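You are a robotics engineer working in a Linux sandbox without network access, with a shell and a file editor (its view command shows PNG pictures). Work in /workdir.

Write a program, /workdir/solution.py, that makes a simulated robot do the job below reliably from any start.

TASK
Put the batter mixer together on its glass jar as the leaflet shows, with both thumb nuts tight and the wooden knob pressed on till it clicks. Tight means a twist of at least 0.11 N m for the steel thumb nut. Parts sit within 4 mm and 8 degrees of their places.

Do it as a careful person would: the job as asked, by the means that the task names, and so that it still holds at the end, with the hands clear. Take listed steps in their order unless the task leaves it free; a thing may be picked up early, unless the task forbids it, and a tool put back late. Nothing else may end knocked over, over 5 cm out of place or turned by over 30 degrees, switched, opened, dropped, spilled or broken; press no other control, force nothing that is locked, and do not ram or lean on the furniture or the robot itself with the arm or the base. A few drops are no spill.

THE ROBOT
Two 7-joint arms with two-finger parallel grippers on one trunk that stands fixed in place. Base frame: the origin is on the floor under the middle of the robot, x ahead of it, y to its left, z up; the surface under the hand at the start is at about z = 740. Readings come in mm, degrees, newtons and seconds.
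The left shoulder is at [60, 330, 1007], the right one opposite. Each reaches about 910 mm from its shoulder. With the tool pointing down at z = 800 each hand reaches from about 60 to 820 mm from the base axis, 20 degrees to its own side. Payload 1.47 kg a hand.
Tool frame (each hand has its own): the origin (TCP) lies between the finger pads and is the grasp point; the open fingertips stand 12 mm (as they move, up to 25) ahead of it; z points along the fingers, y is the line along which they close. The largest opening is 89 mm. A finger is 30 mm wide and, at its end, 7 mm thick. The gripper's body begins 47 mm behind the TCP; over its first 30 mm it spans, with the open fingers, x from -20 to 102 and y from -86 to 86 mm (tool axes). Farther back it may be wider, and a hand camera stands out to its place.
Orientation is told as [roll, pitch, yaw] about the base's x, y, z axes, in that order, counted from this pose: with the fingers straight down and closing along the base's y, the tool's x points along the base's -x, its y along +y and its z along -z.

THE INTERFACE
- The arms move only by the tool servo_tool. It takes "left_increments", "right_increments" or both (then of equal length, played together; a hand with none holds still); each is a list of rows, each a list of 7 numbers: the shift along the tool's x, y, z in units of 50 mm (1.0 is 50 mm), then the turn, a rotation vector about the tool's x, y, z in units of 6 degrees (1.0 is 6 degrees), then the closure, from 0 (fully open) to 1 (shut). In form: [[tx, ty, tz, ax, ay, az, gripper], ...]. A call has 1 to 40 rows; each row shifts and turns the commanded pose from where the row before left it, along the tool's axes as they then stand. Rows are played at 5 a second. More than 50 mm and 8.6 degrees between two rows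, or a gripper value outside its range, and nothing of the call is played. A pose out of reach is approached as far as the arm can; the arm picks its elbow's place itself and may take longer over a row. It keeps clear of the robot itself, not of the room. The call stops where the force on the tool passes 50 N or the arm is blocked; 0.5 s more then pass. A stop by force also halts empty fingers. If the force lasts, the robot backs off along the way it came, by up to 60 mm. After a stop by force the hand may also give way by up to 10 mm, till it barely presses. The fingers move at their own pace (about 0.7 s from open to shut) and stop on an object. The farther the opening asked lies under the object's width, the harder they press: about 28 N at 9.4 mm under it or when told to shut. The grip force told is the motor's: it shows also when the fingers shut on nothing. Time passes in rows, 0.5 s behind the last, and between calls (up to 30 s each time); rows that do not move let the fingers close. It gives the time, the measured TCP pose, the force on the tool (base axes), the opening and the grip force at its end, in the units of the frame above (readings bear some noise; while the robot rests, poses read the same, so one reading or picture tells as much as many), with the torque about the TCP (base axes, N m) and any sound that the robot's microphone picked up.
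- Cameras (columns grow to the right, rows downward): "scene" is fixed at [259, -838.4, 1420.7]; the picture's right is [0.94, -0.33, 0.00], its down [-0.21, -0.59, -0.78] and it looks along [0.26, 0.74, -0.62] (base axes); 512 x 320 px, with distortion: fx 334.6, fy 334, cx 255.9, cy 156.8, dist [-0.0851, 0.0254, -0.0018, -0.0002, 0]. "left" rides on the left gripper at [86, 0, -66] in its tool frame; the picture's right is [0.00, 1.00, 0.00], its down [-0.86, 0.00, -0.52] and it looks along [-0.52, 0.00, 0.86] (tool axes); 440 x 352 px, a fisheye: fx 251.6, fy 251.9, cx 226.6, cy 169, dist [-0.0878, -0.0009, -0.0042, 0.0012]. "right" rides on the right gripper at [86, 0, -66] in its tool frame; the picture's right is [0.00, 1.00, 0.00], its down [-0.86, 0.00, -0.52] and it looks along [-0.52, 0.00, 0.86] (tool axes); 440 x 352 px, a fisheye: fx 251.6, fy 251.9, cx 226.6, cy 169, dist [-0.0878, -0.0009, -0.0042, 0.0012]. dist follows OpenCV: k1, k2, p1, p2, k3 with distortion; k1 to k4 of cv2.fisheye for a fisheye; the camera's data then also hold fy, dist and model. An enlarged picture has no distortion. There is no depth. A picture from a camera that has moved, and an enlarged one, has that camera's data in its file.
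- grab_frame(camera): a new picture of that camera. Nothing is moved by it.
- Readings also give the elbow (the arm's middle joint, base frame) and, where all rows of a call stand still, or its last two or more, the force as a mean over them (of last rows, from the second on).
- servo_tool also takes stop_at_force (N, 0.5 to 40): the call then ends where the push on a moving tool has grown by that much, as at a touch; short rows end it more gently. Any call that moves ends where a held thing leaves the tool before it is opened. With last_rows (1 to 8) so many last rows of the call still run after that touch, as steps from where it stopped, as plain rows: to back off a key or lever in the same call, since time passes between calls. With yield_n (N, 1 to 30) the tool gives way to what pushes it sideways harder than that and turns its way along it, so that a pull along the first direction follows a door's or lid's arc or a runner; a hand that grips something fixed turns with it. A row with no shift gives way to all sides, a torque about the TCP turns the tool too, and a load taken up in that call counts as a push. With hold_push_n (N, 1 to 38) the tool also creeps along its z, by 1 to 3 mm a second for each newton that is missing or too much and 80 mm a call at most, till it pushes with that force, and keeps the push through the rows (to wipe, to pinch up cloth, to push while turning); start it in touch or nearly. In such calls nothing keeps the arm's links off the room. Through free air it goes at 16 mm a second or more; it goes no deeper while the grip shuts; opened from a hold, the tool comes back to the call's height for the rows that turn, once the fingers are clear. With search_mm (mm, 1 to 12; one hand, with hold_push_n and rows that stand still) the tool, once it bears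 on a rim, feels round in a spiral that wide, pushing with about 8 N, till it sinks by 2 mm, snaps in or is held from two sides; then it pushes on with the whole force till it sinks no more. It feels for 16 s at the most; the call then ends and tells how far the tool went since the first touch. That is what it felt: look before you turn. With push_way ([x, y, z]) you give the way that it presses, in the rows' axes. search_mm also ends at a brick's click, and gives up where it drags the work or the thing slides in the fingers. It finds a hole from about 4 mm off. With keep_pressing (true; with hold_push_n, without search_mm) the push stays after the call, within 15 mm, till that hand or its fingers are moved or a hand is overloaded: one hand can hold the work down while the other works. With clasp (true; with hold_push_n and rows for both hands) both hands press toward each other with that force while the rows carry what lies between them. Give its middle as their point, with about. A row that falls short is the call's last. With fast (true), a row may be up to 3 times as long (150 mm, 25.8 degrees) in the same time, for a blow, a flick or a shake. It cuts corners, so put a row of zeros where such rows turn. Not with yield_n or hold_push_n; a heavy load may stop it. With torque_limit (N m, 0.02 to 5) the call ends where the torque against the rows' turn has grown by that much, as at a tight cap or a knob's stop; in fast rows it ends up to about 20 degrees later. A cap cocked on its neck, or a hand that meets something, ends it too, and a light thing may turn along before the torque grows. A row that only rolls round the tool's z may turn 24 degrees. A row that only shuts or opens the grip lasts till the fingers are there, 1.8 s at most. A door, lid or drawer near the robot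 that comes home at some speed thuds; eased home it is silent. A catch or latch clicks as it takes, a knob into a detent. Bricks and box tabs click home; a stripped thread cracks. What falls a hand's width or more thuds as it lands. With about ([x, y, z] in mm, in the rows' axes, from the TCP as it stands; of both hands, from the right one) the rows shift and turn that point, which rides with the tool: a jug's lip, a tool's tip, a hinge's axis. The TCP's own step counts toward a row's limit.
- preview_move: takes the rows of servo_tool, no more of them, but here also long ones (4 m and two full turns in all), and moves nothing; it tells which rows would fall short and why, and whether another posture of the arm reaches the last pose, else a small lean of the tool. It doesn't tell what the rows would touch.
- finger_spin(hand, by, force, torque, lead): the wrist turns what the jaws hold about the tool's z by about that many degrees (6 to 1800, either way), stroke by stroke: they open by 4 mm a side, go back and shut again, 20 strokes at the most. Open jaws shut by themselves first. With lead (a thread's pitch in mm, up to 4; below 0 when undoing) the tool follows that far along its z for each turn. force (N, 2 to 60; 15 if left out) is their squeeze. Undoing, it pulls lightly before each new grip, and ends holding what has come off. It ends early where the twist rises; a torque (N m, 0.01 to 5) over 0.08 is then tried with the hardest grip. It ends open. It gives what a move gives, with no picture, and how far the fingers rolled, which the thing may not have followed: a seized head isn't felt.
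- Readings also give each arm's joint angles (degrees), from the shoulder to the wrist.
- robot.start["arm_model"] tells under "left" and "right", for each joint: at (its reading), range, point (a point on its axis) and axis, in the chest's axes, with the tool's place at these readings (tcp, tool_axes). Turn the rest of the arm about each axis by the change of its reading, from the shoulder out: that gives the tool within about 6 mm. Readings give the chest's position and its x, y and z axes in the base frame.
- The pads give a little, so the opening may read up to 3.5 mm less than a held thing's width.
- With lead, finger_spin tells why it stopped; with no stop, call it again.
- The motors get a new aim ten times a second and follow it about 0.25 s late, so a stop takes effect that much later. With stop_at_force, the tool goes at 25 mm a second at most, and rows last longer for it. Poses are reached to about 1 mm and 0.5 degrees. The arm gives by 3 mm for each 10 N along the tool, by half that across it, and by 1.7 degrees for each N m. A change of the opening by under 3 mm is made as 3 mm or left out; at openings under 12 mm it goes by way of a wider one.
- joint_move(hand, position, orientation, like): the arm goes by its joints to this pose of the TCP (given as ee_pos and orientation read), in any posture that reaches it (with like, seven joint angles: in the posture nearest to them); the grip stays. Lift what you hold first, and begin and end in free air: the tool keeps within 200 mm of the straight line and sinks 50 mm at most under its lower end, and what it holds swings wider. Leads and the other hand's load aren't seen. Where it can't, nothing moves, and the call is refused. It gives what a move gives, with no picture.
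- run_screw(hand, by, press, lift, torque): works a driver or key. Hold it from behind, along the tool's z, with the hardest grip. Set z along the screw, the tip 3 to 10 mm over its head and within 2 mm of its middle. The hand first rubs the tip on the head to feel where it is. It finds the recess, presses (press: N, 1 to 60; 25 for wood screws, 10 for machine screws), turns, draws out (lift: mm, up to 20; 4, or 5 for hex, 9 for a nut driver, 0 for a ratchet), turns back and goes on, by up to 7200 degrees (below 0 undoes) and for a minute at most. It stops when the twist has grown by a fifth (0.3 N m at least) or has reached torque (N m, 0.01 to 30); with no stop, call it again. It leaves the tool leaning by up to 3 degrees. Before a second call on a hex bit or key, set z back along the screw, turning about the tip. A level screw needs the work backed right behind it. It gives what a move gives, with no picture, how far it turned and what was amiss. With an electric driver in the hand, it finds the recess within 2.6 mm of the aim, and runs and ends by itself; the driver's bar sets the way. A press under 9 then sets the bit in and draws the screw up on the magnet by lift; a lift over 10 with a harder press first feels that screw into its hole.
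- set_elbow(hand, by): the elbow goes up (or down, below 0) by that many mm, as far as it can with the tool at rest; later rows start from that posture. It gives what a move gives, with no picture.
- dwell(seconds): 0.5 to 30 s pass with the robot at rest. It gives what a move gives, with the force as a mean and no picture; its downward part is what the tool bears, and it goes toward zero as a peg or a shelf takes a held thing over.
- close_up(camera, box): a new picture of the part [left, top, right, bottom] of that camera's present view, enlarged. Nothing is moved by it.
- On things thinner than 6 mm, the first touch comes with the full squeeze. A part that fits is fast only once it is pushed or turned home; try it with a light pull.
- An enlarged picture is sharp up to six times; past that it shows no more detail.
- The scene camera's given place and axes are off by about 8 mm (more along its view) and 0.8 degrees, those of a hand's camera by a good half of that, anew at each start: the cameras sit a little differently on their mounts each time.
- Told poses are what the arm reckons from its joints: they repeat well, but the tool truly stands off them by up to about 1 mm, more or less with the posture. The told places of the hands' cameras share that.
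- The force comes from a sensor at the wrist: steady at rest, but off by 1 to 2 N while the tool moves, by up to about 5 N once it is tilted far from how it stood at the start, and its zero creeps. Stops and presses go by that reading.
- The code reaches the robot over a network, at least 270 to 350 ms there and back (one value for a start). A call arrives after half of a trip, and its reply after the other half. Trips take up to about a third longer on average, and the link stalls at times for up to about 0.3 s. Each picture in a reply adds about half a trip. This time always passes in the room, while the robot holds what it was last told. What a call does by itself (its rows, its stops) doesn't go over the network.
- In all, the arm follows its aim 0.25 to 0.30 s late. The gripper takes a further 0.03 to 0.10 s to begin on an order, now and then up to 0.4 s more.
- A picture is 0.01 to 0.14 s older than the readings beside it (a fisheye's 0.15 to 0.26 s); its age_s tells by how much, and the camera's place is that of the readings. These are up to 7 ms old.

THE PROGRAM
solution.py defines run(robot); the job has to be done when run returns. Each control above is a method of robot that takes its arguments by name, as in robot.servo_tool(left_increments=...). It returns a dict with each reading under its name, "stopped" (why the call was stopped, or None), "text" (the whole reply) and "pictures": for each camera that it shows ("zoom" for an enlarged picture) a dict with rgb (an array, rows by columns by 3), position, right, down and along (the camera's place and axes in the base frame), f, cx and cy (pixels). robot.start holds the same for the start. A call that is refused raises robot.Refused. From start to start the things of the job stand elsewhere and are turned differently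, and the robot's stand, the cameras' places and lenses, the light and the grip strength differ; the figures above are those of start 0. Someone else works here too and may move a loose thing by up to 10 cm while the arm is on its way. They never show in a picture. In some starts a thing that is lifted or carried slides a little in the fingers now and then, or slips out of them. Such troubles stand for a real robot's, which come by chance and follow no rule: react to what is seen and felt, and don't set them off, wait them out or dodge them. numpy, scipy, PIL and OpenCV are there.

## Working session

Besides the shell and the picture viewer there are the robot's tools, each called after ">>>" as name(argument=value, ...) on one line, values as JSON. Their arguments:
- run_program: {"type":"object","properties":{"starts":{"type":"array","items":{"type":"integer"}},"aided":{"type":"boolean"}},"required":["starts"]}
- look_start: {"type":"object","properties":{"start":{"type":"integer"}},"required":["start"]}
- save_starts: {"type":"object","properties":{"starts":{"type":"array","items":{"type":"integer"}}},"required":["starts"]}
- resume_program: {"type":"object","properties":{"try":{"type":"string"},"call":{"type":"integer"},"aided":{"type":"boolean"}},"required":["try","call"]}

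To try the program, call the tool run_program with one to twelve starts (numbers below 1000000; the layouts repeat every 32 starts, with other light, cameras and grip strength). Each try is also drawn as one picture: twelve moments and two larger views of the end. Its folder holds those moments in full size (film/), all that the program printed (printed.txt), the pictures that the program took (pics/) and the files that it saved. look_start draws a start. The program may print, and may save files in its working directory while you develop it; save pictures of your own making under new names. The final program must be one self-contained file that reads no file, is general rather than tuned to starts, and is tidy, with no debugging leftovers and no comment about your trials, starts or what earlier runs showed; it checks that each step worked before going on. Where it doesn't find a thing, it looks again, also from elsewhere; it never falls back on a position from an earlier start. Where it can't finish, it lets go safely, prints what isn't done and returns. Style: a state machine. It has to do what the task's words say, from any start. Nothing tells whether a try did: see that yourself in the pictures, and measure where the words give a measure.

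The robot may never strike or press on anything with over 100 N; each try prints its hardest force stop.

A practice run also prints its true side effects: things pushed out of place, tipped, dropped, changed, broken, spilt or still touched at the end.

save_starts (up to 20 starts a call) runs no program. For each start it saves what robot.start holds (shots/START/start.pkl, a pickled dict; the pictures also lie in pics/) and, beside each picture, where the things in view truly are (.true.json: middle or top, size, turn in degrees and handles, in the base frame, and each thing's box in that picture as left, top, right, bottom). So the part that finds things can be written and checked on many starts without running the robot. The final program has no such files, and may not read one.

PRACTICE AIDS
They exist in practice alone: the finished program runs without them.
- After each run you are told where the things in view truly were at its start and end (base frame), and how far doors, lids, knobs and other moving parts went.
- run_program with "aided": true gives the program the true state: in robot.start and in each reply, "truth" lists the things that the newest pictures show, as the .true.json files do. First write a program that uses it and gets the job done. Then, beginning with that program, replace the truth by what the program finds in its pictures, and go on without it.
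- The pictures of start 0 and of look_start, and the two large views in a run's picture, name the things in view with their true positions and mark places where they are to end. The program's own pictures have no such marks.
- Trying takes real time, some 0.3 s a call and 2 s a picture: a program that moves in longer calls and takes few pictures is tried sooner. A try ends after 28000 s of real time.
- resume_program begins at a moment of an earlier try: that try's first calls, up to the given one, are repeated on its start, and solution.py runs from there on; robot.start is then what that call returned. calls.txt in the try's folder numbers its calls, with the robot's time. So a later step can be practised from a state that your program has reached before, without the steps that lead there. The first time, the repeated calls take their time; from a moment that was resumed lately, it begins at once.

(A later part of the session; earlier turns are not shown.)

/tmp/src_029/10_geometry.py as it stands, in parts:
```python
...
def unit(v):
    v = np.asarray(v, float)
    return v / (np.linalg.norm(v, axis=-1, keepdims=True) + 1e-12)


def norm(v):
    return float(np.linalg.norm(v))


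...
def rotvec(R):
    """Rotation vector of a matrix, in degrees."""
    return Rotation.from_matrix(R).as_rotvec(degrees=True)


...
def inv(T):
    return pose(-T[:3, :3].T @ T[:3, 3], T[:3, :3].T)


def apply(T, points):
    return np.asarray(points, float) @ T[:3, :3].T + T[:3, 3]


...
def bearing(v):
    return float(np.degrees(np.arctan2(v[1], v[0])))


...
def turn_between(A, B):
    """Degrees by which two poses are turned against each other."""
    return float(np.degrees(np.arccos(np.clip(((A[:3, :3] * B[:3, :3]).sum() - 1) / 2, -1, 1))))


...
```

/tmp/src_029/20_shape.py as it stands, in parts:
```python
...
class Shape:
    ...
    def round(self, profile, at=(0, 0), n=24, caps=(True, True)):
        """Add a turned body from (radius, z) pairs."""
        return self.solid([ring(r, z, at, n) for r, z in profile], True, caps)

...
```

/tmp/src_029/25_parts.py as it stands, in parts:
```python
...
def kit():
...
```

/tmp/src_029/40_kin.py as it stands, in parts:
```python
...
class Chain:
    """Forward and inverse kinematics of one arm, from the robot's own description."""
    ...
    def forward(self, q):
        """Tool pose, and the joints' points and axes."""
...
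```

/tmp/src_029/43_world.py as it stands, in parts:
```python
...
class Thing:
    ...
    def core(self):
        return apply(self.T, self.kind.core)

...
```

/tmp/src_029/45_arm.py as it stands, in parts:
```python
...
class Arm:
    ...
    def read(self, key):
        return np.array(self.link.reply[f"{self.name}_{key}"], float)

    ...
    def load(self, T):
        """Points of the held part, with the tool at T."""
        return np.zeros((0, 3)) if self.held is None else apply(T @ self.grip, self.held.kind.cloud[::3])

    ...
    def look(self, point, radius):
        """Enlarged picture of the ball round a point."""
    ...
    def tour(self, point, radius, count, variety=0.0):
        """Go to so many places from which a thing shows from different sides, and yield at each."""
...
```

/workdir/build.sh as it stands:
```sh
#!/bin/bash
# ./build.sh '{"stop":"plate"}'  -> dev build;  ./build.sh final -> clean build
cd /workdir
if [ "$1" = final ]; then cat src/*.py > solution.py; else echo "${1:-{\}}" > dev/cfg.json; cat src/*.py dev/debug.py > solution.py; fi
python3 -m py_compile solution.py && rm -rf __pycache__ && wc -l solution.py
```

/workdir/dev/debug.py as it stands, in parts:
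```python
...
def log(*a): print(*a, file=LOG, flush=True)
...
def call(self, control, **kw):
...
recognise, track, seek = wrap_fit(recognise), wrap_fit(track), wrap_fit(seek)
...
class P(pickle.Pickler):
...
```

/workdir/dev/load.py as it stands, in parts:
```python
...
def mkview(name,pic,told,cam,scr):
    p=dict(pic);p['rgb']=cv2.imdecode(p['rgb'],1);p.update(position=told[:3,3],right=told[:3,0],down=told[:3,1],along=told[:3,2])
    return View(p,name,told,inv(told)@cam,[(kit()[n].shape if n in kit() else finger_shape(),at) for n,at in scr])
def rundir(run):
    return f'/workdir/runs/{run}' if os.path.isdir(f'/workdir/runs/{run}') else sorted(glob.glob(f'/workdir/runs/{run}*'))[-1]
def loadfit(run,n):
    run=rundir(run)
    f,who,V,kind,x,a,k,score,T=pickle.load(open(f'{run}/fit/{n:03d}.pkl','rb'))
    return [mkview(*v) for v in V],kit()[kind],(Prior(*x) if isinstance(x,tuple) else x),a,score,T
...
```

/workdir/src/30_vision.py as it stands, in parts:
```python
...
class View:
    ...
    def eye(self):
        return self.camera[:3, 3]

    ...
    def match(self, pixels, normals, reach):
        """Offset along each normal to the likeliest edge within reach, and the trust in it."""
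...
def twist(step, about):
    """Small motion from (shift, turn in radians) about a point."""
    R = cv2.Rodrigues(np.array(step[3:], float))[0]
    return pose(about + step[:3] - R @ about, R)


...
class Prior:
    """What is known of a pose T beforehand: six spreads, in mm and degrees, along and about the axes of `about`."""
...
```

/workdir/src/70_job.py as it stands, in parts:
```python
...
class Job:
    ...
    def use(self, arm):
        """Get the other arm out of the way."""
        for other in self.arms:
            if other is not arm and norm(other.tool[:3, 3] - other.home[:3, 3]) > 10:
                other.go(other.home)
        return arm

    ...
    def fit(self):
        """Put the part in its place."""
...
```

View /workdir/dev/m.png

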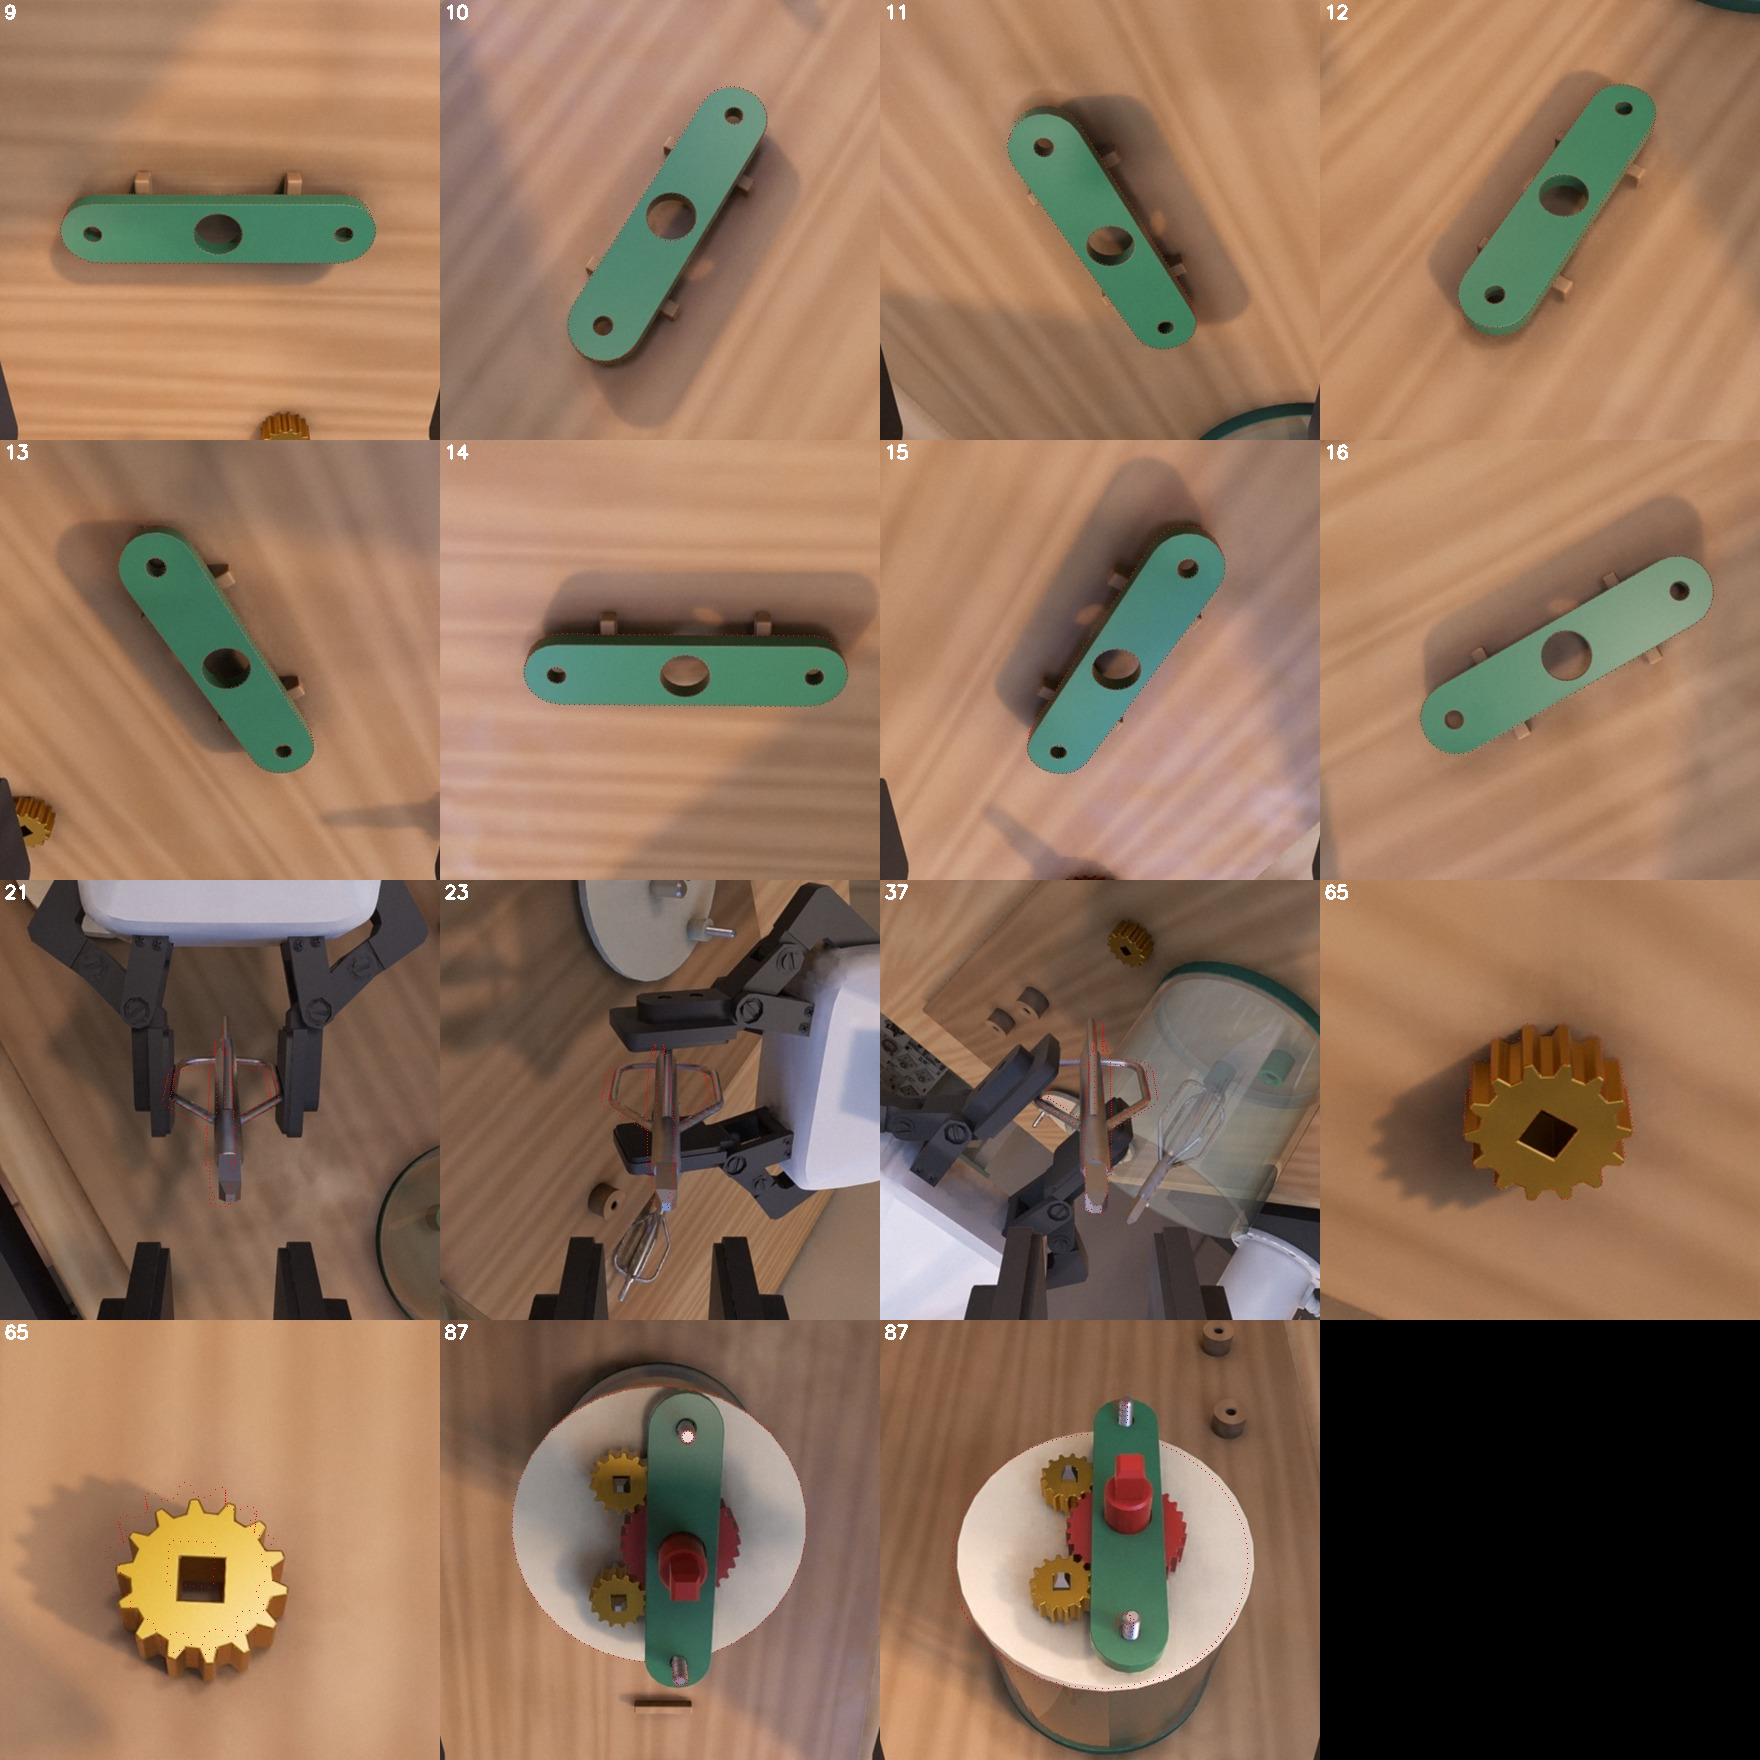

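```bash
cd /workdir && cat > /tmp/b.py <<'EOF'
exec(open('/workdir/dev/load.py').read())
import re
from scipy.optimize import least_squares
def gather(run,arm):
    obs=[]
    for l in open(rundir(run)+'/log.txt'):
        m=re.match(r'\s*fit(\d+) (calibrate|identify|inspect|take) (\w) ([a-z ]+) a=([\d.]+)',l)
        if not m or m[3]!=arm or m[4] in('beater','stand','jar') or float(m[5])<.3: continue
        V,k,p,a,sc,T=loadfit(run,int(m[1]))
        if m[2]=='inspect' and not isinstance(p,Prior): continue
        for v in V:
            s,S=seek([v],k,Prior(T,(5,5,5,1,1,3)),[np.eye(3)],(4,4,4)) if m[2]!='calibrate' else (sc,T)
            if s>.55:
                c=apply(S,k.core); key=(m[2]=='inspect' and m[1],k.name,tuple((c[:2]/1).round()))
                obs.append((int(m[1]),m[2],k.name,c,v.told,apply(inv(v.camera),c),inv(v.told)@v.camera))
    return obs
run,arm=sys.argv[1:3]
obs=gather(run,arm)
pickle.dump(obs,open(f'/tmp/obs_{run}_{arm}.pkl','wb'))
groups=[];gi=[]
for o in obs:
    for i,g in enumerate(groups):
        if g[0]==(o[2],o[1]=='inspect') and norm(g[1]-o[3])<25: gi.append(i);break
    else: groups.append([(o[2],o[1]=='inspect'),o[3]]);gi.append(len(groups)-1)
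def res(x,show=False):
    D=twist(np.r_[x[:3],np.radians(x[3:6])],np.zeros(3));P=x[6:].reshape(-1,3);r=[]
    for o,g in zip(obs,gi):
        e=apply(inv(o[4]@D),P[g])-o[5];u=unit(o[5]);al=e@u;lat=e-al*u
        r+=[*lat,al*.15]
        if show: print(o[0],o[1],o[2],'lat',(o[4][:3,:3]@lat),'%.1f'%norm(lat),'al %.1f'%al,'d %.0f'%norm(o[5]),'eye',o[4][:3,3].round(),'side %.0f'%bearing(o[4][:3,1]))
    return np.array(r)
D=obs[-1][6]
x0=np.r_[D[:3,3],rotvec(D[:3,:3]),np.ravel([g[1] for g in groups])]
s=least_squares(res,x0,loss='soft_l1');print(x0[:6],s.x[:6]);print([(g[0][0],p) for g,p in zip(groups,s.x[6:].reshape(-1,3))]);res(s.x,True)
EOF
python3 /tmp/b.py 030_start2 r; python3 /tmp/b.py 030_start2 l
```

```text
[  0.62  -2.35 -10.46  -0.5   -1.11   0.47] [  1.13  -3.61 -10.78  -0.75  -1.23  -0.21]
[('bridge', array([ 420.72, -129.8 ,  763.44])), ('brass gear', array([ 285.22, -165.67,  757.87])), ('red gear', array([ 497.45, -287.3 ,  762.78])), ('plate', array([415.34,  70.68, 868.83]))]
9 calibrate bridge lat [-0.11 -0.57  0.07] 0.6 al 0.2 d 240 eye [ 544. -133.  956.] side 180
10 calibrate bridge lat [ 0.73  0.62 -0.07] 1.0 al -4.1 d 328 eye [ 364.  -39. 1058.] side 120
11 calibrate bridge lat [-1.11  0.21 -0.21] 1.2 al 0.1 d 239 eye [ 361. -241.  953.] side 60
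12 calibrate bridge lat [-0.28 -0.37 -0.14] 0.5 al 1.1 d 327 eye [ 504. -283. 1029.] side -59
13 calibrate bridge lat [ 0.28 -0.13 -0.02] 0.3 al 0.3 d 234 eye [482. -27. 952.] side -120
14 calibrate bridge lat [-0.06  0.24 -0.03] 0.3 al 0.6 d 326 eye [ 249. -135. 1028.] side 0
15 calibrate bridge lat [ 0.22 -0.08  0.12] 0.3 al -0.2 d 234 eye [360. -27. 952.] side -60
16 calibrate bridge lat [-0.14 -0.22 -0.01] 0.3 al 1.6 d 323 eye [ 419. -136. 1077.] side -30
65 identify brass gear lat [ 0.55 -0.69 -0.05] 0.9 al 0.3 d 189 eye [ 367. -115.  909.] side -150
65 identify brass gear lat [-2.13 -0.01 -0.02] 2.1 al 1.9 d 183 eye [ 289. -217.  923.] side -90
66 identify brass gear lat [-0.12 -0.19  0.08] 0.2 al 0.3 d 180 eye [ 376. -161.  901.] side -180
66 identify brass gear lat [ 1.25  1.75 -0.05] 2.2 al -0.2 d 180 eye [ 237. -133.  917.] side 150
74 identify red gear lat [ 0.47 -0.81 -0.14] 0.9 al -0.7 d 218 eye [ 568. -283.  956.] side 180
74 identify red gear lat [-0.6   0.54  0.07] 0.8 al 0.1 d 217 eye [ 441. -379.  938.] side -120
75 take red gear lat [0.02 0.19 0.01] 0.2 al -2.2 d 180 eye [ 583. -306.  905.] side 167
77 inspect plate lat [-0.62 -0.73  0.07] 1.0 al -0.6 d 264 eye [ 489.   26. 1108.] side 150
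77 inspect plate lat [-0.    0.45 -0.15] 0.5 al -2.6 d 265 eye [ 299.  139. 1084.] side 150
79 inspect plate lat [ 0.69 -0.15 -0.07] 0.7 al -0.8 d 263 eye [ 458.  147. 1105.] side -120
79 inspect plate lat [-0.25  0.17  0.17] 0.3 al 0.5 d 264 eye [ 483.  -47. 1083.] side -60
81 identify bridge lat [-0.17  0.03  0.04] 0.2 al 1.0 d 234 eye [ 460. -199.  973.] side -60
81 identify bridge lat [ 0.36 -0.05  0.04] 0.4 al 1.6 d 235 eye [421.  -7. 953.] side -90
82 take bridge lat [0.23 0.53 0.33] 0.7 al 1.2 d 168 eye [ 428. -215.  897.] side 87
84 inspect plate lat [-0.61 -0.04 -0.  ] 0.6 al -0.8 d 264 eye [ 416.  -16. 1107.] side 90
84 inspect plate lat [0.91 0.74 0.22] 1.2 al -2.2 d 265 eye [ 298.  139. 1084.] side 150
87 inspect plate lat [1.33 0.04 0.02] 1.3 al -0.4 d 265 eye [ 413.  158. 1107.] side -90
87 inspect plate lat [-1.2  -0.57 -0.39] 1.4 al 1.3 d 263 eye [ 414.  -64. 1084.] side -90
[-3.47 -1.    6.62  0.07  0.23  0.02] [-3.76 -0.75  6.38  0.13  0.27  0.06]
[('plate', array([345.92, 393.06, 763.51])), ('plate', array([415.78,  70.35, 867.95])), ('brass gear', array([505.12,  81.07, 757.99])), ('brass gear', array([ 284.38, -166.31,  758.3 ]))]
1 calibrate plate lat [ 0.15  0.33 -0.1 ] 0.4 al 0.4 d 226 eye [470. 391. 960.] side 180
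2 calibrate plate lat [ 0.16 -0.47  0.18] 0.5 al 0.7 d 316 eye [ 293.  489. 1067.] side 120
3 calibrate plate lat [-0.62 -0.63 -0.54] 1.0 al 0.6 d 226 eye [287. 285. 961.] side 60
4 calibrate plate lat [0.08 0.09 0.01] 0.1 al 0.3 d 317 eye [ 402.  296. 1067.] side -60
5 calibrate plate lat [-0.09  0.02  0.02] 0.1 al 0.6 d 225 eye [408. 498. 961.] side -120
6 calibrate plate lat [ 0.8  -0.25  0.5 ] 1.0 al -0.1 d 316 eye [ 177.  392. 1037.] side -0
8 calibrate plate lat [-0.1  -0.07 -0.01] 0.1 al 0.7 d 316 eye [ 433.  244. 1037.] side 120
49 identify plate lat [ 0.07  0.26 -0.05] 0.3 al 0.2 d 224 eye [468. 394. 959.] side 180
49 identify plate lat [-0.05  0.26 -0.09] 0.3 al 0.6 d 226 eye [305. 462. 982.] side 120
50 take plate lat [-0.3   0.23  0.17] 0.4 al 0.7 d 161 eye [344. 297. 901.] side 87
56 inspect plate lat [ 0.03 -0.01 -0.01] 0.0 al 0.2 d 247 eye [ 491.   28. 1107.] side 150
56 inspect plate lat [ 0.12 -0.05  0.03] 0.1 al -0.1 d 247 eye [ 416.  205. 1083.] side 90
57 identify brass gear lat [ 0.13  0.09 -0.05] 0.2 al 0.6 d 183 eye [536. 138. 937.] side 60
57 identify brass gear lat [-0.06  0.06  0.04] 0.1 al -0.7 d 244 eye [504. -50. 971.] side 90
58 take brass gear lat [-0.06 -0.14  0.02] 0.2 al 0.4 d 159 eye [522.  98. 922.] side 44
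60 inspect plate lat [ 0.22 -0.03 -0.03] 0.2 al -0.0 d 249 eye [ 460.  145. 1108.] side 60
60 inspect plate lat [ 0.09 -0.08 -0.02] 0.1 al 0.1 d 248 eye [ 348.  -47. 1083.] side 60
63 inspect plate lat [ 0.19  0.04 -0.05] 0.2 al 0.1 d 248 eye [ 459.  147. 1107.] side 60
63 inspect plate lat [-0.13  0.07  0.04] 0.2 al -0.2 d 247 eye [ 415.  -64. 1083.] side 90
67 take brass gear lat [0. 0. 0.] 0.0 al -0.0 d 153 eye [ 292. -256.  889.] side 95
69 inspect plate lat [-0.53 -0.03 -0.  ] 0.5 al 0.0 d 248 eye [ 418.  -16. 1107.] side 90
69 inspect plate lat [ 0.12 -0.28  0.17] 0.3 al -0.3 d 249 eye [ 416.  205. 1084.] side 90
72 inspect plate lat [-0.06  0.04  0.01] 0.1 al 0.2 d 247 eye [ 416.  -16. 1107.] side 90
72 inspect plate lat [-0.11  0.34 -0.14] 0.4 al 0.0 d 247 eye [ 484.  187. 1082.] side 60
```

```bash
cd /workdir && ls runs/030_start2/pics | wc -l; ls runs/030_start2/pics | sed -n '200,212p'; f=$(ls runs/030_start2/pics/*.json | sed -n 100p); cat $f; echo; grep -n -B6 -A3 "fit65\|fit66\|fit87" runs/030_start2/log.txt | cut -c1-200; sed -n '419,428p;560,573p' runs/030_start2/calls.txt
```

```text
428
293_zoom.png
296_zoom.json
296_zoom.png
298_zoom.json
298_zoom.png
300_zoom.json
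300_zoom.png
303_zoom.json
303_zoom.png
307_zoom.json
307_zoom.png
316_zoom.json
316_zoom.png
{"position": [601.5, -449.1, 1161.0], "right": [0.0017, -1.0, -0.0002], "down": [-0.9921, -0.0017, -0.1256], "along": [0.1256, 0.0004, -0.9921], "f": 523.3, "cx": 138.9, "cy": 376.5, "age_s": 0.19}
164-== #412 t=968 real=1232 brass gear 1: check
165-  fit63 inspect l plate a=0.69 core [415.64  70.42 867.74] tilt 0.0 yaw -89.9 d [ 0.14  0.   -0.04] r [-0.09  0.01 -0.25]
166-  fit64 locate l brass gear a=0.74 core [400.34  96.99 873.68] tilt 0.7 yaw 0.3 d [ 1.01  0.55 -0.36] r [-0.65 -0.16  0.25]
167-== #419 t=975 real=1239 brass gear 2: choose
168-== #419 t=975 real=1239 brass gear 2: find
169-   #425 joint_move right {'hand': 'right'} pos [ 288.9 -220.9  978.8] F [ 0.7 -0.4  0.2] M [0.01 0.06 0.11] gap 88.8 stop=None []
170:  fit65 identify r brass gear a=0.39 core [ 285.62 -164.32  760.14] tilt 1.3 yaw 86.7
171-!!  ['find', 'refute'] the brass gear is not where it seemed to be
172-== #428 t=997 real=1256 brass gear 2: survey
173-   #430 joint_move right {'hand': 'right'} pos [ 330.3 -478.6 1099.7] F [ 0.8 -0.5  0.1] M [0.07 0.1  0.03] gap 88.8 stop=None []
174-   #449 off left [ 1.2   1.55 -2.9 ] 0.5 at [ 330.    478.35 1100.  ]
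175-  stock rails 421,-130; red gear 497,-283; bridge 421,-130; crank 223,-67; brass gear 288,-162; thumb nut 345,-280; thumb nut 229,-258; knob 601,-247; stand 505,326; stand 505,241; jar 416,70; bea
176-== #461 t=1056 real=1312 brass gear 2: calibrate
177-== #461 t=1056 real=1312 brass gear 2: choose
178-== #461 t=1056 real=1312 brass gear 2: find
179-   #465 joint_move right {'hand': 'right'} pos [ 236.  -130.5  978.8] F [ 0.4 -0.6 -0.2] M [0.04 0.01 0.05] gap 88.8 stop=None []
180:  fit66 identify r brass gear a=0.53 core [ 283.9  -166.49  756.88] tilt 1.2 yaw 87.3
181-== #467 t=1087 real=1332 brass gear 2: plan
182-  plan left cost 6.1 gcost 3.8 tilt 1 side -85 pitch 0 g [ 0.    0.   28.88] room 30.0 open 11 2.9s
183-== #467 t=1087 real=1335 brass gear 2: pick
--
225-== #552 t=1274 real=1511 bridge: fit
226-  fit84 inspect r plate a=0.51 core [414.38  70.16 868.51] tilt 0.7 yaw -91.4 d [ 0.25 -0.69  0.41] r [-0.09  0.19 -0.91]
227-  fit85 inspect r plate a=0.49 core [414.33  70.11 868.43] tilt 0.6 yaw -91.3
228-  fit86 held r bridge a=0.70 core [423.41  68.66 935.83] d [-0.06  0.11 -0.07] r [0.05 0.29 0.07]
229-   #564 servo_tool right {'stop_at_force': 5} pos [423.7  70.2 908.1] F [ 0.8 -0.5  0.9] M [0.22 0.02 0.  ] gap 28.4 stop=None []
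230-== #566 t=1310 real=1564 bridge: check
231:  fit87 inspect r plate a=0.42 core [414.27  70.28 868.37] tilt 0.5 yaw -90.8 d [-0.12 -0.11 -0.15] r [0.14 0.02 0.55]
232-  fit88 inspect r plate a=0.40 core [414.75  70.71 868.54] tilt 1.4 yaw -89.6
233-!!  ['check', 'inspect'] the plate is not where it was
419 976.2 s close_up
420 982.1 s servo_tool
421 986.9 s servo_tool
422 987.2 s close_up
423 987.8 s close_up
424 990.7 s servo_tool
425 994.5 s joint_move
426 997.1 s servo_tool
427 997.6 s close_up
428 998.1 s close_up
560 1293.2 s close_up
561 1295.2 s servo_tool
562 1296.6 s servo_tool
563 1298.2 s servo_tool
564 1305.9 s servo_tool
565 1307.2 s servo_tool
566 1309.9 s servo_tool
567 1311.6 s servo_tool
568 1313.7 s servo_tool
569 1314.0 s close_up
570 1314.5 s close_up
571 1317.5 s servo_tool
572 1317.9 s close_up
573 1318.5 s close_up
```

```bash
cd /workdir && cat dev/h4.py | head -20; cat > dev/h5.py <<'EOF'
def hook(self):
    arm=self.arms[1]; self.use(arm); out=[]
    things=[t for t in self.world.loose if t.kind.name in('brass gear','red gear','bridge') and t.core[1]<0]
    for th in things:
        for _ in arm.tour(th.core, th.kind.radius, 10, variety=1.0):
            T0=arm.tool; rec=[th.kind.name,th.T,T0]
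            for k in range(2):
                v=arm.look(th.core, th.kind.radius+15)
                rec.append(((v.name, dict(rgb=cv2.imencode('.png', v.rgb)[1], **v.lens), v.told, v.camera, []),arm.tool,arm.read('joint angles'),arm.link.picture.get('age_s')))
                if k==0: arm.link.call('dwell',seconds=1.0)
            out.append(rec)
            pickle.dump((out,arm.chain.__dict__,arm.mount),open('exp.pkl','wb'))
EOF
ls runs/030_start2/state | sort -n | head -4; ./build.sh '{"resume":"/workdir/runs/030_start2/state/'$(ls runs/030_start2/state | sort -n | grep choose | head -1)'","hook":["beater 1:choose","/workdir/dev/h5.py"]}'; cat dev/cfg.json
```

```text
def hook(job):
    knob, seat = job.part, job.goals(job.step)[0][:3, 3]
    arm, T = job.from_above(seat + KNOB_HEIGHT * Z, 0, (0, 10, 20))
    arm.go(shifted(T, 25 * Z), 0)
    offset = arm.settle(shifted(T, 18 * Z))
    arm.lower(offset @ shifted(T, -3 * Z))
    for push in (12, 20, 28, 36):
        arm.call('servo_tool', **{arm.name + '_increments': [[0.0] * 6 + [1.0]] * 12}, hold_push_n=push)
        log([l for l in job.link.reply['text'].split('\n') if not any(k in l for k in ('left', 'chest', 'elbow', 'joint'))])
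        log({k: v for k, v in job.link.reply.items() if not k.startswith(('left', 'right', 'chest', 'arm_', 'pictures', 'text'))})
    arm.aim = arm.tool
    arm.line(shifted(arm.aim, APPROACH * Z), step=6)
    job.inspect(arm, ('knob', 'crank'))
0_survey.pkl
32_calibrate.pkl
73_choose.pkl
73_find.pkl
2155 solution.py
{"resume":"/workdir/runs/030_start2/state/73_choose.pkl","hook":["beater 1:choose","/workdir/dev/h5.py"]}
```

>>> resume_program(try="030_start2", call=73)

```text
start 2: the program ran to its end; ended at 436 s after 141 calls; force stops 0; side effects: none; picture: runs/031_start2/film.png
truly, at the start (base frame, mm): wire beater middle [512.0, 404.0, 771.0], turned 54.0 degrees; wire beater middle [591.0, 258.0, 755.0], turned 17.0 degrees; cream gear plate middle [346.0, 392.0, 775.0], turned -154.0 degrees; small brass gear middle [284.0, -166.0, 758.0], turned 88.0 degrees; small brass gear middle [505.0, 81.0, 758.0], turned 164.0 degrees; large red gear middle [495.0, -286.0, 779.0], turned 33.0 degrees; green bridge middle [420.0, -130.0, 764.0], turned -90.0 degrees; green crank middle [224.0, -67.0, 767.0], turned 18.0 degrees; steel thumb nut middle [232.0, -265.0, 759.0], turned -59.0 degrees; steel thumb nut middle [343.0, -284.0, 759.0], turned 91.0 degrees; wooden crank knob middle [599.0, -250.0, 752.0], turned 45.0 degrees; glass mixer jar middle [415.0, 70.0, 807.0], turned -90.0 degrees; oak parts board middle [395.0, 70.0, 754.0], turned -90.0 degrees; leaflet middle [727.0, -31.0, 873.0], turned -88.0 degrees
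truly, at the end (base frame, mm): wire beater middle [512.0, 404.0, 771.0], turned 54.0 degrees; wire beater middle [591.0, 258.0, 755.0], turned 17.0 degrees; cream gear plate middle [346.0, 392.0, 775.0], turned -154.0 degrees; small brass gear middle [284.0, -166.0, 758.0], turned 88.0 degrees; small brass gear middle [505.0, 81.0, 758.0], turned 164.0 degrees; large red gear middle [495.0, -286.0, 779.0], turned 33.0 degrees; green bridge middle [420.0, -130.0, 764.0], turned -90.0 degrees; green crank middle [224.0, -67.0, 767.0], turned 18.0 degrees; steel thumb nut middle [232.0, -265.0, 759.0], turned -59.0 degrees; steel thumb nut middle [343.0, -284.0, 759.0], turned 91.0 degrees; wooden crank knob middle [599.0, -250.0, 752.0], turned 45.0 degrees; glass mixer jar middle [415.0, 70.0, 807.0], turned -90.0 degrees; oak parts board middle [395.0, 70.0, 754.0], turned -90.0 degrees
```

```bash
cd /workdir; tail -3 runs/031_start2/log.txt | cut -c1-200; cat > /tmp/c.py <<'EOF'
exec(open('/workdir/dev/load.py').read())
from scipy.optimize import least_squares
out,ch,mount=pickle.load(open('/workdir/runs/031_start2/exp.pkl','rb'))
chain=Chain.__new__(Chain);chain.__dict__.update(ch)
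obs=[]
for name,T,T0,a,b in out:
    k=kit()[name];va,vb=mkview(*a[0]),mkview(*b[0])
    s,S=recognise([vb],k,apply(T,k.core),(14,14,0)); s2,S2=track([va],k,Prior(S,(3,3,3,1,1,1)))
    la,lb=apply(inv(va.camera),apply(S2,k.core)),apply(inv(vb.camera),apply(S,k.core));u=unit(lb);e=la-lb
    print(name,'%.2f %.2f'%(s,s2),'pose moved',norm(a[1][:3,3]-T0[:3,3]).__round__(2),norm(b[1][:3,3]-a[1][:3,3]).__round__(2),'pic moved %.2f'%norm(e-(e@u)*u),a[3],b[2])
    obs.append((name,vb.told,lb,b[2],b[1],apply(S,k.core)))
pickle.dump((obs,inv(vb.told)@vb.camera),open('/tmp/obs.pkl','wb'))
EOF
python3 /tmp/c.py
```

```text
   #206 joint_move right {'hand': 'right'} pos [ 285.3 -110.4  938.8] F [ 0.2 -0.3  0. ] M [ 0.    0.04 -0.01] gap 88.8 stop=None []
   #209 dwell right {'seconds': 1.0} pos [ 285.2 -110.3  808.8] F [ 0.2 -0.6  0. ] M [ 0.02  0.03 -0.03] gap 88.8 stop=None []
   #213 dwell right {'seconds': 1.0} pos [ 293.3 -183.5  920.7] F [ 0.3 -0.5 -0.1] M [0.08 0.04 0.02] gap 88.8 stop=None []
red gear 0.80 0.81 pose moved 0.0 0.1 pic moved 0.09 0.187 [ -17.2   38.3   -1.8   89.8   31.9   94.6 -148.9]
red gear 0.69 0.70 pose moved 0.0 0.24 pic moved 0.07 0.195 [ 12.2   3.6   0.7 115.3  -0.8  61.7 -46.8]
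red gear 0.73 0.73 pose moved 0.0 0.22 pic moved 0.04 0.206 [  92.2  -32.3  -82.3  135.2  -40.    56.  -144.1]
red gear 0.74 0.74 pose moved 0.0 0.14 pic moved 0.11 0.175 [ 46.9  10.4   6.5 129.6 -56.8  83.9 144.1]
red gear 0.69 0.68 pose moved 0.0 0.2 pic moved 0.07 0.189 [ 27.    6.3 -22.  126.2   3.6  48.7   2.8]
red gear 0.71 0.71 pose moved 0.0 0.14 pic moved 0.09 0.206 [ -24.2   -0.4  -19.6  143.3   62.7   76.6 -143. ]
red gear 0.71 0.71 pose moved 0.0 0.28 pic moved 0.16 0.187 [  0.9   1.    1.2 132.5   1.1  46.3  91.1]
red gear 0.78 0.78 pose moved 0.0 0.1 pic moved 0.05 0.193 [ 18.8  17.5   1.2  96.4 -19.7  90.8 144.2]
red gear 0.82 0.83 pose moved 0.0 0.24 pic moved 0.19 0.197 [ 30.3  27.7   4.8 107.8 -41.9  83.4 145.5]
red gear 0.79 0.80 pose moved 0.0 0.22 pic moved 0.16 0.184 [ 12.2  -2.9  -6.  119.7  -4.9  73.4 158.1]
bridge 0.87 0.87 pose moved 0.0 0.17 pic moved 0.12 0.205 [  46.8  -12.6  -14.9  142.6   -4.7   48.7 -144.7]
bridge 0.75 0.76 pose moved 0.0 0.14 pic moved 0.07 0.188 [ 23.7 -11.2   5.3 126.5 -11.1  64.7  93.4]
bridge 0.81 0.82 pose moved 0.0 0.22 pic moved 0.10 0.2 [ 31.1   0.9   0.6 128.   -0.5  52.3 -27.7]
bridge 0.87 0.87 pose moved 0.0 0.24 pic moved 0.09 0.197 [ 37.  -10.    4.  127.   -0.5  62.8 -79.1]
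bridge 0.76 0.80 pose moved 0.0 0.24 pic moved 0.20 0.196 [ 24.7   1.1   2.  127.9   0.3  52.3  26.5]
bridge 0.84 0.84 pose moved 0.0 0.28 pic moved 0.12 0.194 [ 14.7 -25.8   5.9 141.    3.7  63.6 138.4]
bridge 0.85 0.85 pose moved 0.0 0.24 pic moved 0.12 0.188 [  -0.5   10.2  -15.8  140.9   64.6   76.3 -151.9]
bridge 0.87 0.87 pose moved 0.0 0.1 pic moved 0.18 0.179 [   5.7   38.1   -4.3   71.9   29.4  114.5 -147.2]
bridge 0.84 0.85 pose moved 0.0 0.22 pic moved 0.07 0.192 [ 64.3  36.3 -14.1  87.  -22.3  98.5 145.1]
bridge 0.89 0.89 pose moved 0.0 0.14 pic moved 0.13 0.183 [ 83.5  -0.5  -0.5 138.7 -55.3  83.9 141.9]
brass gear 0.84 0.84 pose moved 0.0 0.3 pic moved 0.15 0.2 [ 83.6  -7.5   1.6 160.3 -50.5  65.7 153.1]
brass gear 0.76 0.76 pose moved 0.0 0.1 pic moved 0.04 0.184 [ 90.2 -38.4 -51.1 147.4 -32.4  64.1  32. ]
brass gear 0.81 0.80 pose moved 0.0 0.14 pic moved 0.05 0.186 [ 61.7 -30.4 -31.2 165.4 -21.2  42.9 139.7]
brass gear 0.78 0.78 pose moved 0.0 0.1 pic moved 0.05 0.181 [ -30.3   31.6   32.1  109.8   16.1   97.4 -149.7]
brass gear 0.82 0.83 pose moved 0.0 0.14 pic moved 0.11 0.182 [-15.4 -42.   57.2 162.4  43.6  53.2 -86.3]
brass gear 0.78 0.78 pose moved 0.0 0.1 pic moved 0.19 0.181 [  45.7  -48.6   -2.8  164.6   -3.    63.4 -134.5]
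brass gear 0.86 0.86 pose moved 0.0 0.2 pic moved 0.07 0.201 [ -20.1   56.2   63.9  106.   -29.4  101.7 -145.9]
brass gear 0.79 0.80 pose moved 0.0 0.17 pic moved 0.17 0.18 [  12.6  -27.5   -7.2  153.6   27.1   69.2 -126.7]
brass gear 0.85 0.85 pose moved 0.0 0.17 pic moved 0.09 0.179 [ 71.3  22.6 -10.8 123.3 -19.5  81.1 160.8]
brass gear 0.81 0.81 pose moved 0.0 0.17 pic moved 0.15 0.189 [ 64.5 -38.4 -22.  155.6 -26.9  66.6 119.4]
```

```bash
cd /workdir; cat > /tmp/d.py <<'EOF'
exec(open('/workdir/dev/load.py').read())
from scipy.optimize import least_squares
out,ch,mount=pickle.load(open('/workdir/runs/031_start2/exp.pkl','rb'))
chain=Chain.__new__(Chain);chain.__dict__.update(ch)
obs,D0=pickle.load(open('/tmp/obs.pkl','rb'))
names=sorted({o[0] for o in obs})
P0=[np.mean([o[5] for o in obs if o[0]==n],0) for n in names]
def res(x,mode,show=False):
    D=twist(np.r_[x[:3],np.radians(x[3:6])],np.zeros(3));P=x[6:15].reshape(-1,3);r=[]
    dq=x[15:22]*(mode>0); sc=x[22:29]*(mode>1)
    for name,told,l,q,tool,_ in obs:
        T,pts,ax=chain.forward(q)
        E=chain.forward(q+dq+sc*q/100)[0]@inv(T)
        e=apply(inv(E@told@D),P[names.index(name)])-l;u=unit(l);al=e@u;lat=e-al*u
        r+=[*lat,al*.15]
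        if show: print(name,'lat',(told[:3,:3]@lat),'%.1f'%norm(lat),'al %.1f'%al,q,'fk-told',T[:3,3]-tool[:3,3],'%.2f'%turn_between(T,tool))
    return np.r_[r,x[15:]*.3]
for mode in (0,1,2):
    x0=np.r_[D0[:3,3],rotvec(D0[:3,:3]),np.ravel(P0),np.zeros(14)]
    s=least_squares(res,x0,args=(mode,));r=res(s.x,mode,mode<2)[:4*len(obs)].reshape(-1,4)
    print(mode,s.x,'rms',np.sqrt((r[:,:3]**2).sum(1).mean()))
EOF
python3 /tmp/d.py
```

```text
red gear lat [-0.2   0.76  0.28] 0.8 al 1.6 [ -17.2   38.3   -1.8   89.8   31.9   94.6 -148.9] fk-told [-0.26  0.07  0.1 ] 0.11
red gear lat [ 0.52 -0.48  0.11] 0.7 al 1.0 [ 12.2   3.6   0.7 115.3  -0.8  61.7 -46.8] fk-told [ 0.04 -0.01  0.22] 0.01
red gear lat [ 0.7  -0.62  0.41] 1.0 al 0.1 [  92.2  -32.3  -82.3  135.2  -40.    56.  -144.1] fk-told [-0.12 -0.31  0.13] 0.07
red gear lat [ 0.83  0.51 -0.04] 1.0 al -0.7 [ 46.9  10.4   6.5 129.6 -56.8  83.9 144.1] fk-told [ 0.09 -0.29  0.29] 0.07
red gear lat [ 0.69 -0.5  -0.42] 0.9 al 0.2 [ 27.    6.3 -22.  126.2   3.6  48.7   2.8] fk-told [-0.09  0.27  0.35] 0.08
red gear lat [-1.57 -0.15 -0.61] 1.7 al 1.8 [ -24.2   -0.4  -19.6  143.3   62.7   76.6 -143. ] fk-told [-0.15  0.08  0.1 ] 0.10
red gear lat [-1.19 -0.78 -0.47] 1.5 al 0.5 [  0.9   1.    1.2 132.5   1.1  46.3  91.1] fk-told [-0.45  0.13 -0.17] 0.06
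red gear lat [ 0.52  0.58 -0.  ] 0.8 al 2.0 [ 18.8  17.5   1.2  96.4 -19.7  90.8 144.2] fk-told [ 0.28 -0.27  0.52] 0.06
red gear lat [-0.08  1.14 -0.41] 1.2 al -0.1 [ 30.3  27.7   4.8 107.8 -41.9  83.4 145.5] fk-told [ 0.02 -0.43  0.38] 0.07
red gear lat [-0.16 -0.36 -0.12] 0.4 al 0.9 [ 12.2  -2.9  -6.  119.7  -4.9  73.4 158.1] fk-told [ 0.11 -0.37  0.09] 0.09
bridge lat [-0.4   0.58 -0.24] 0.7 al -0.2 [  46.8  -12.6  -14.9  142.6   -4.7   48.7 -144.7] fk-told [-0.07  0.02  0.01] 0.05
bridge lat [-0.12 -1.36 -0.4 ] 1.4 al 0.6 [ 23.7 -11.2   5.3 126.5 -11.1  64.7  93.4] fk-told [-0.16  0.31  0.39] 0.09
bridge lat [ 0.14  0.59 -0.37] 0.7 al 0.1 [ 31.1   0.9   0.6 128.   -0.5  52.3 -27.7] fk-told [-0.59  0.17  0.19] 0.05
bridge lat [ 1.58 -0.29  0.68] 1.7 al -0.7 [ 37.  -10.    4.  127.   -0.5  62.8 -79.1] fk-told [-0.42  0.23  0.29] 0.08
bridge lat [-0.38  0.03  0.24] 0.5 al 0.2 [ 24.7   1.1   2.  127.9   0.3  52.3  26.5] fk-told [-0.29 -0.4  -0.68] 0.13
bridge lat [-0.37 -1.1  -0.72] 1.4 al -0.6 [ 14.7 -25.8   5.9 141.    3.7  63.6 138.4] fk-told [0.19 0.23 0.07] 0.07
bridge lat [-1.27 -0.11 -0.11] 1.3 al 1.7 [  -0.5   10.2  -15.8  140.9   64.6   76.3 -151.9] fk-told [-0.05 -0.35  0.25] 0.04
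bridge lat [ 0.71 -0.01 -0.22] 0.7 al 1.2 [   5.7   38.1   -4.3   71.9   29.4  114.5 -147.2] fk-told [-0.27 -0.22 -0.12] 0.07
bridge lat [ 0.55  0.36 -0.14] 0.7 al 0.4 [ 64.3  36.3 -14.1  87.  -22.3  98.5 145.1] fk-told [0.42 0.22 0.23] 0.09
bridge lat [-0.    1.44 -0.49] 1.5 al -2.3 [ 83.5  -0.5  -0.5 138.7 -55.3  83.9 141.9] fk-told [-0.45  0.1  -0.18] 0.12
brass gear lat [ 0.39  1.38 -0.13] 1.4 al -0.8 [ 83.6  -7.5   1.6 160.3 -50.5  65.7 153.1] fk-told [0.15 0.38 0.15] 0.12
brass gear lat [ 1.48 -2.22 -0.12] 2.7 al -3.3 [ 90.2 -38.4 -51.1 147.4 -32.4  64.1  32. ] fk-told [-0.43 -0.73 -0.13] 0.09
brass gear lat [-0.02  0.16  0.11] 0.2 al -1.4 [ 61.7 -30.4 -31.2 165.4 -21.2  42.9 139.7] fk-told [-0.26 -0.04 -0.01] 0.12
brass gear lat [-0.44  0.75  0.5 ] 1.0 al -3.1 [ -30.3   31.6   32.1  109.8   16.1   97.4 -149.7] fk-told [ 0.18 -0.16 -0.13] 0.04
brass gear lat [-0.98  0.09 -0.08] 1.0 al -0.1 [-15.4 -42.   57.2 162.4  43.6  53.2 -86.3] fk-told [-0.63 -0.56 -0.15] 0.12
brass gear lat [-0.26 -0.62 -0.19] 0.7 al 0.0 [  45.7  -48.6   -2.8  164.6   -3.    63.4 -134.5] fk-told [-0.1  -0.08  0.12] 0.08
brass gear lat [-0.11  1.18 -0.12] 1.2 al -1.1 [ -20.1   56.2   63.9  106.   -29.4  101.7 -145.9] fk-told [-0.41  0.02 -0.23] 0.05
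brass gear lat [-0.42 -0.24 -0.02] 0.5 al -1.0 [  12.6  -27.5   -7.2  153.6   27.1   69.2 -126.7] fk-told [ 0.09 -0.07  0.28] 0.09
brass gear lat [-0.17  0.46 -0.15] 0.5 al -0.9 [ 71.3  22.6 -10.8 123.3 -19.5  81.1 160.8] fk-told [-0.15  0.02 -0.07] 0.04
brass gear lat [ 0.38 -1.19 -0.46] 1.3 al -1.3 [ 64.5 -38.4 -22.  155.6 -26.9  66.6 119.4] fk-told [-0.07 -0.41 -0.03] 0.09
0 [   0.35   -1.39   -9.17    0.06   -1.     36.98  286.82 -166.05  757.52  420.81 -129.53  762.03  496.22 -286.39  759.41    0.      0.      0.      0.      0.      0.
    0.      0.      0.      0.      0.      0.      0.      0.  ] rms 1.154333034836807
red gear lat [-0.05 -0.04 -0.  ] 0.1 al 0.6 [ -17.2   38.3   -1.8   89.8   31.9   94.6 -148.9] fk-told [-0.26  0.07  0.1 ] 0.11
red gear lat [-0.03  0.07 -0.03] 0.1 al 0.6 [ 12.2   3.6   0.7 115.3  -0.8  61.7 -46.8] fk-told [ 0.04 -0.01  0.22] 0.01
red gear lat [-0.08  0.09 -0.04] 0.1 al -0.0 [  92.2  -32.3  -82.3  135.2  -40.    56.  -144.1] fk-told [-0.12 -0.31  0.13] 0.07
red gear lat [ 0.11 -0.1   0.09] 0.2 al 0.1 [ 46.9  10.4   6.5 129.6 -56.8  83.9 144.1] fk-told [ 0.09 -0.29  0.29] 0.07
red gear lat [-0.16 -0.03  0.1 ] 0.2 al 0.1 [ 27.    6.3 -22.  126.2   3.6  48.7   2.8] fk-told [-0.09  0.27  0.35] 0.08
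red gear lat [ 0.1  -0.08 -0.01] 0.1 al 0.3 [ -24.2   -0.4  -19.6  143.3   62.7   76.6 -143. ] fk-told [-0.15  0.08  0.1 ] 0.10
red gear lat [0.07 0.04 0.02] 0.1 al 0.1 [  0.9   1.    1.2 132.5   1.1  46.3  91.1] fk-told [-0.45  0.13 -0.17] 0.06
red gear lat [ 0.13  0.02 -0.  ] 0.1 al 2.1 [ 18.8  17.5   1.2  96.4 -19.7  90.8 144.2] fk-told [ 0.28 -0.27  0.52] 0.06
red gear lat [-0.24  0.13 -0.04] 0.3 al 0.4 [ 30.3  27.7   4.8 107.8 -41.9  83.4 145.5] fk-told [ 0.02 -0.43  0.38] 0.07
red gear lat [ 0.14 -0.1   0.02] 0.2 al 0.5 [ 12.2  -2.9  -6.  119.7  -4.9  73.4 158.1] fk-told [ 0.11 -0.37  0.09] 0.09
bridge lat [0.07 0.23 0.05] 0.2 al -0.7 [  46.8  -12.6  -14.9  142.6   -4.7   48.7 -144.7] fk-told [-0.07  0.02  0.01] 0.05
bridge lat [-0.02  0.07  0.02] 0.1 al 0.1 [ 23.7 -11.2   5.3 126.5 -11.1  64.7  93.4] fk-told [-0.16  0.31  0.39] 0.09
bridge lat [-0.01 -0.09  0.05] 0.1 al -0.3 [ 31.1   0.9   0.6 128.   -0.5  52.3 -27.7] fk-told [-0.59  0.17  0.19] 0.05
bridge lat [-0.09 -0.02 -0.02] 0.1 al -1.3 [ 37.  -10.    4.  127.   -0.5  62.8 -79.1] fk-told [-0.42  0.23  0.29] 0.08
bridge lat [ 0.08 -0.09 -0.05] 0.1 al -0.4 [ 24.7   1.1   2.  127.9   0.3  52.3  26.5] fk-told [-0.29 -0.4  -0.68] 0.13
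bridge lat [ 0.06 -0.04 -0.  ] 0.1 al -1.0 [ 14.7 -25.8   5.9 141.    3.7  63.6 138.4] fk-told [0.19 0.23 0.07] 0.07
bridge lat [-0.16 -0.05 -0.04] 0.2 al 0.0 [  -0.5   10.2  -15.8  140.9   64.6   76.3 -151.9] fk-told [-0.05 -0.35  0.25] 0.04
bridge lat [ 0.03 -0.06 -0.02] 0.1 al -0.2 [   5.7   38.1   -4.3   71.9   29.4  114.5 -147.2] fk-told [-0.27 -0.22 -0.12] 0.07
bridge lat [ 0.17  0.1  -0.04] 0.2 al 0.7 [ 64.3  36.3 -14.1  87.  -22.3  98.5 145.1] fk-told [0.42 0.22 0.23] 0.09
bridge lat [-0.11 -0.06 -0.04] 0.1 al -1.3 [ 83.5  -0.5  -0.5 138.7 -55.3  83.9 141.9] fk-told [-0.45  0.1  -0.18] 0.12
brass gear lat [0.25 0.21 0.04] 0.3 al 0.1 [ 83.6  -7.5   1.6 160.3 -50.5  65.7 153.1] fk-told [0.15 0.38 0.15] 0.12
brass gear lat [ 0.02 -0.07  0.01] 0.1 al -0.2 [ 90.2 -38.4 -51.1 147.4 -32.4  64.1  32. ] fk-told [-0.43 -0.73 -0.13] 0.09
brass gear lat [-0.   -0.1  -0.07] 0.1 al 0.1 [ 61.7 -30.4 -31.2 165.4 -21.2  42.9 139.7] fk-told [-0.26 -0.04 -0.01] 0.12
brass gear lat [0.02 0.09 0.02] 0.1 al -1.4 [ -30.3   31.6   32.1  109.8   16.1   97.4 -149.7] fk-told [ 0.18 -0.16 -0.13] 0.04
brass gear lat [-0.23 -0.13  0.07] 0.3 al 0.3 [-15.4 -42.   57.2 162.4  43.6  53.2 -86.3] fk-told [-0.63 -0.56 -0.15] 0.12
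brass gear lat [-0.04  0.   -0.02] 0.0 al -0.7 [  45.7  -48.6   -2.8  164.6   -3.    63.4 -134.5] fk-told [-0.1  -0.08  0.12] 0.08
brass gear lat [-0.1   0.01  0.03] 0.1 al 0.7 [ -20.1   56.2   63.9  106.   -29.4  101.7 -145.9] fk-told [-0.41  0.02 -0.23] 0.05
brass gear lat [0.12 0.24 0.01] 0.3 al -1.0 [  12.6  -27.5   -7.2  153.6   27.1   69.2 -126.7] fk-told [ 0.09 -0.07  0.28] 0.09
brass gear lat [-0.08  0.02 -0.  ] 0.1 al 0.5 [ 71.3  22.6 -10.8 123.3 -19.5  81.1 160.8] fk-told [-0.15  0.02 -0.07] 0.04
brass gear lat [ 0.05 -0.27 -0.1 ] 0.3 al 1.0 [ 64.5 -38.4 -22.  155.6 -26.9  66.6 119.4] fk-told [-0.07 -0.41 -0.03] 0.09
1 [  -0.78   -1.81  -10.93   -0.46   -0.68   -0.32  284.2  -166.34  757.9   420.41 -130.51  763.79  495.1  -286.67  760.84   -0.      0.13    0.13   -0.01   -0.37    0.06
    0.06    0.      0.      0.      0.      0.      0.      0.  ] rms 0.16572005634528827
2 [  -0.88   -1.8   -10.59   -0.42   -0.65   -0.11  284.17 -166.2   757.73  420.48 -130.33  763.55  495.23 -286.71  760.59   -0.      0.17    0.12   -0.17   -0.37    0.13
    0.08    0.08    0.06    0.06    0.07   -0.08   -0.02    0.09] rms 0.1437655644936126
```

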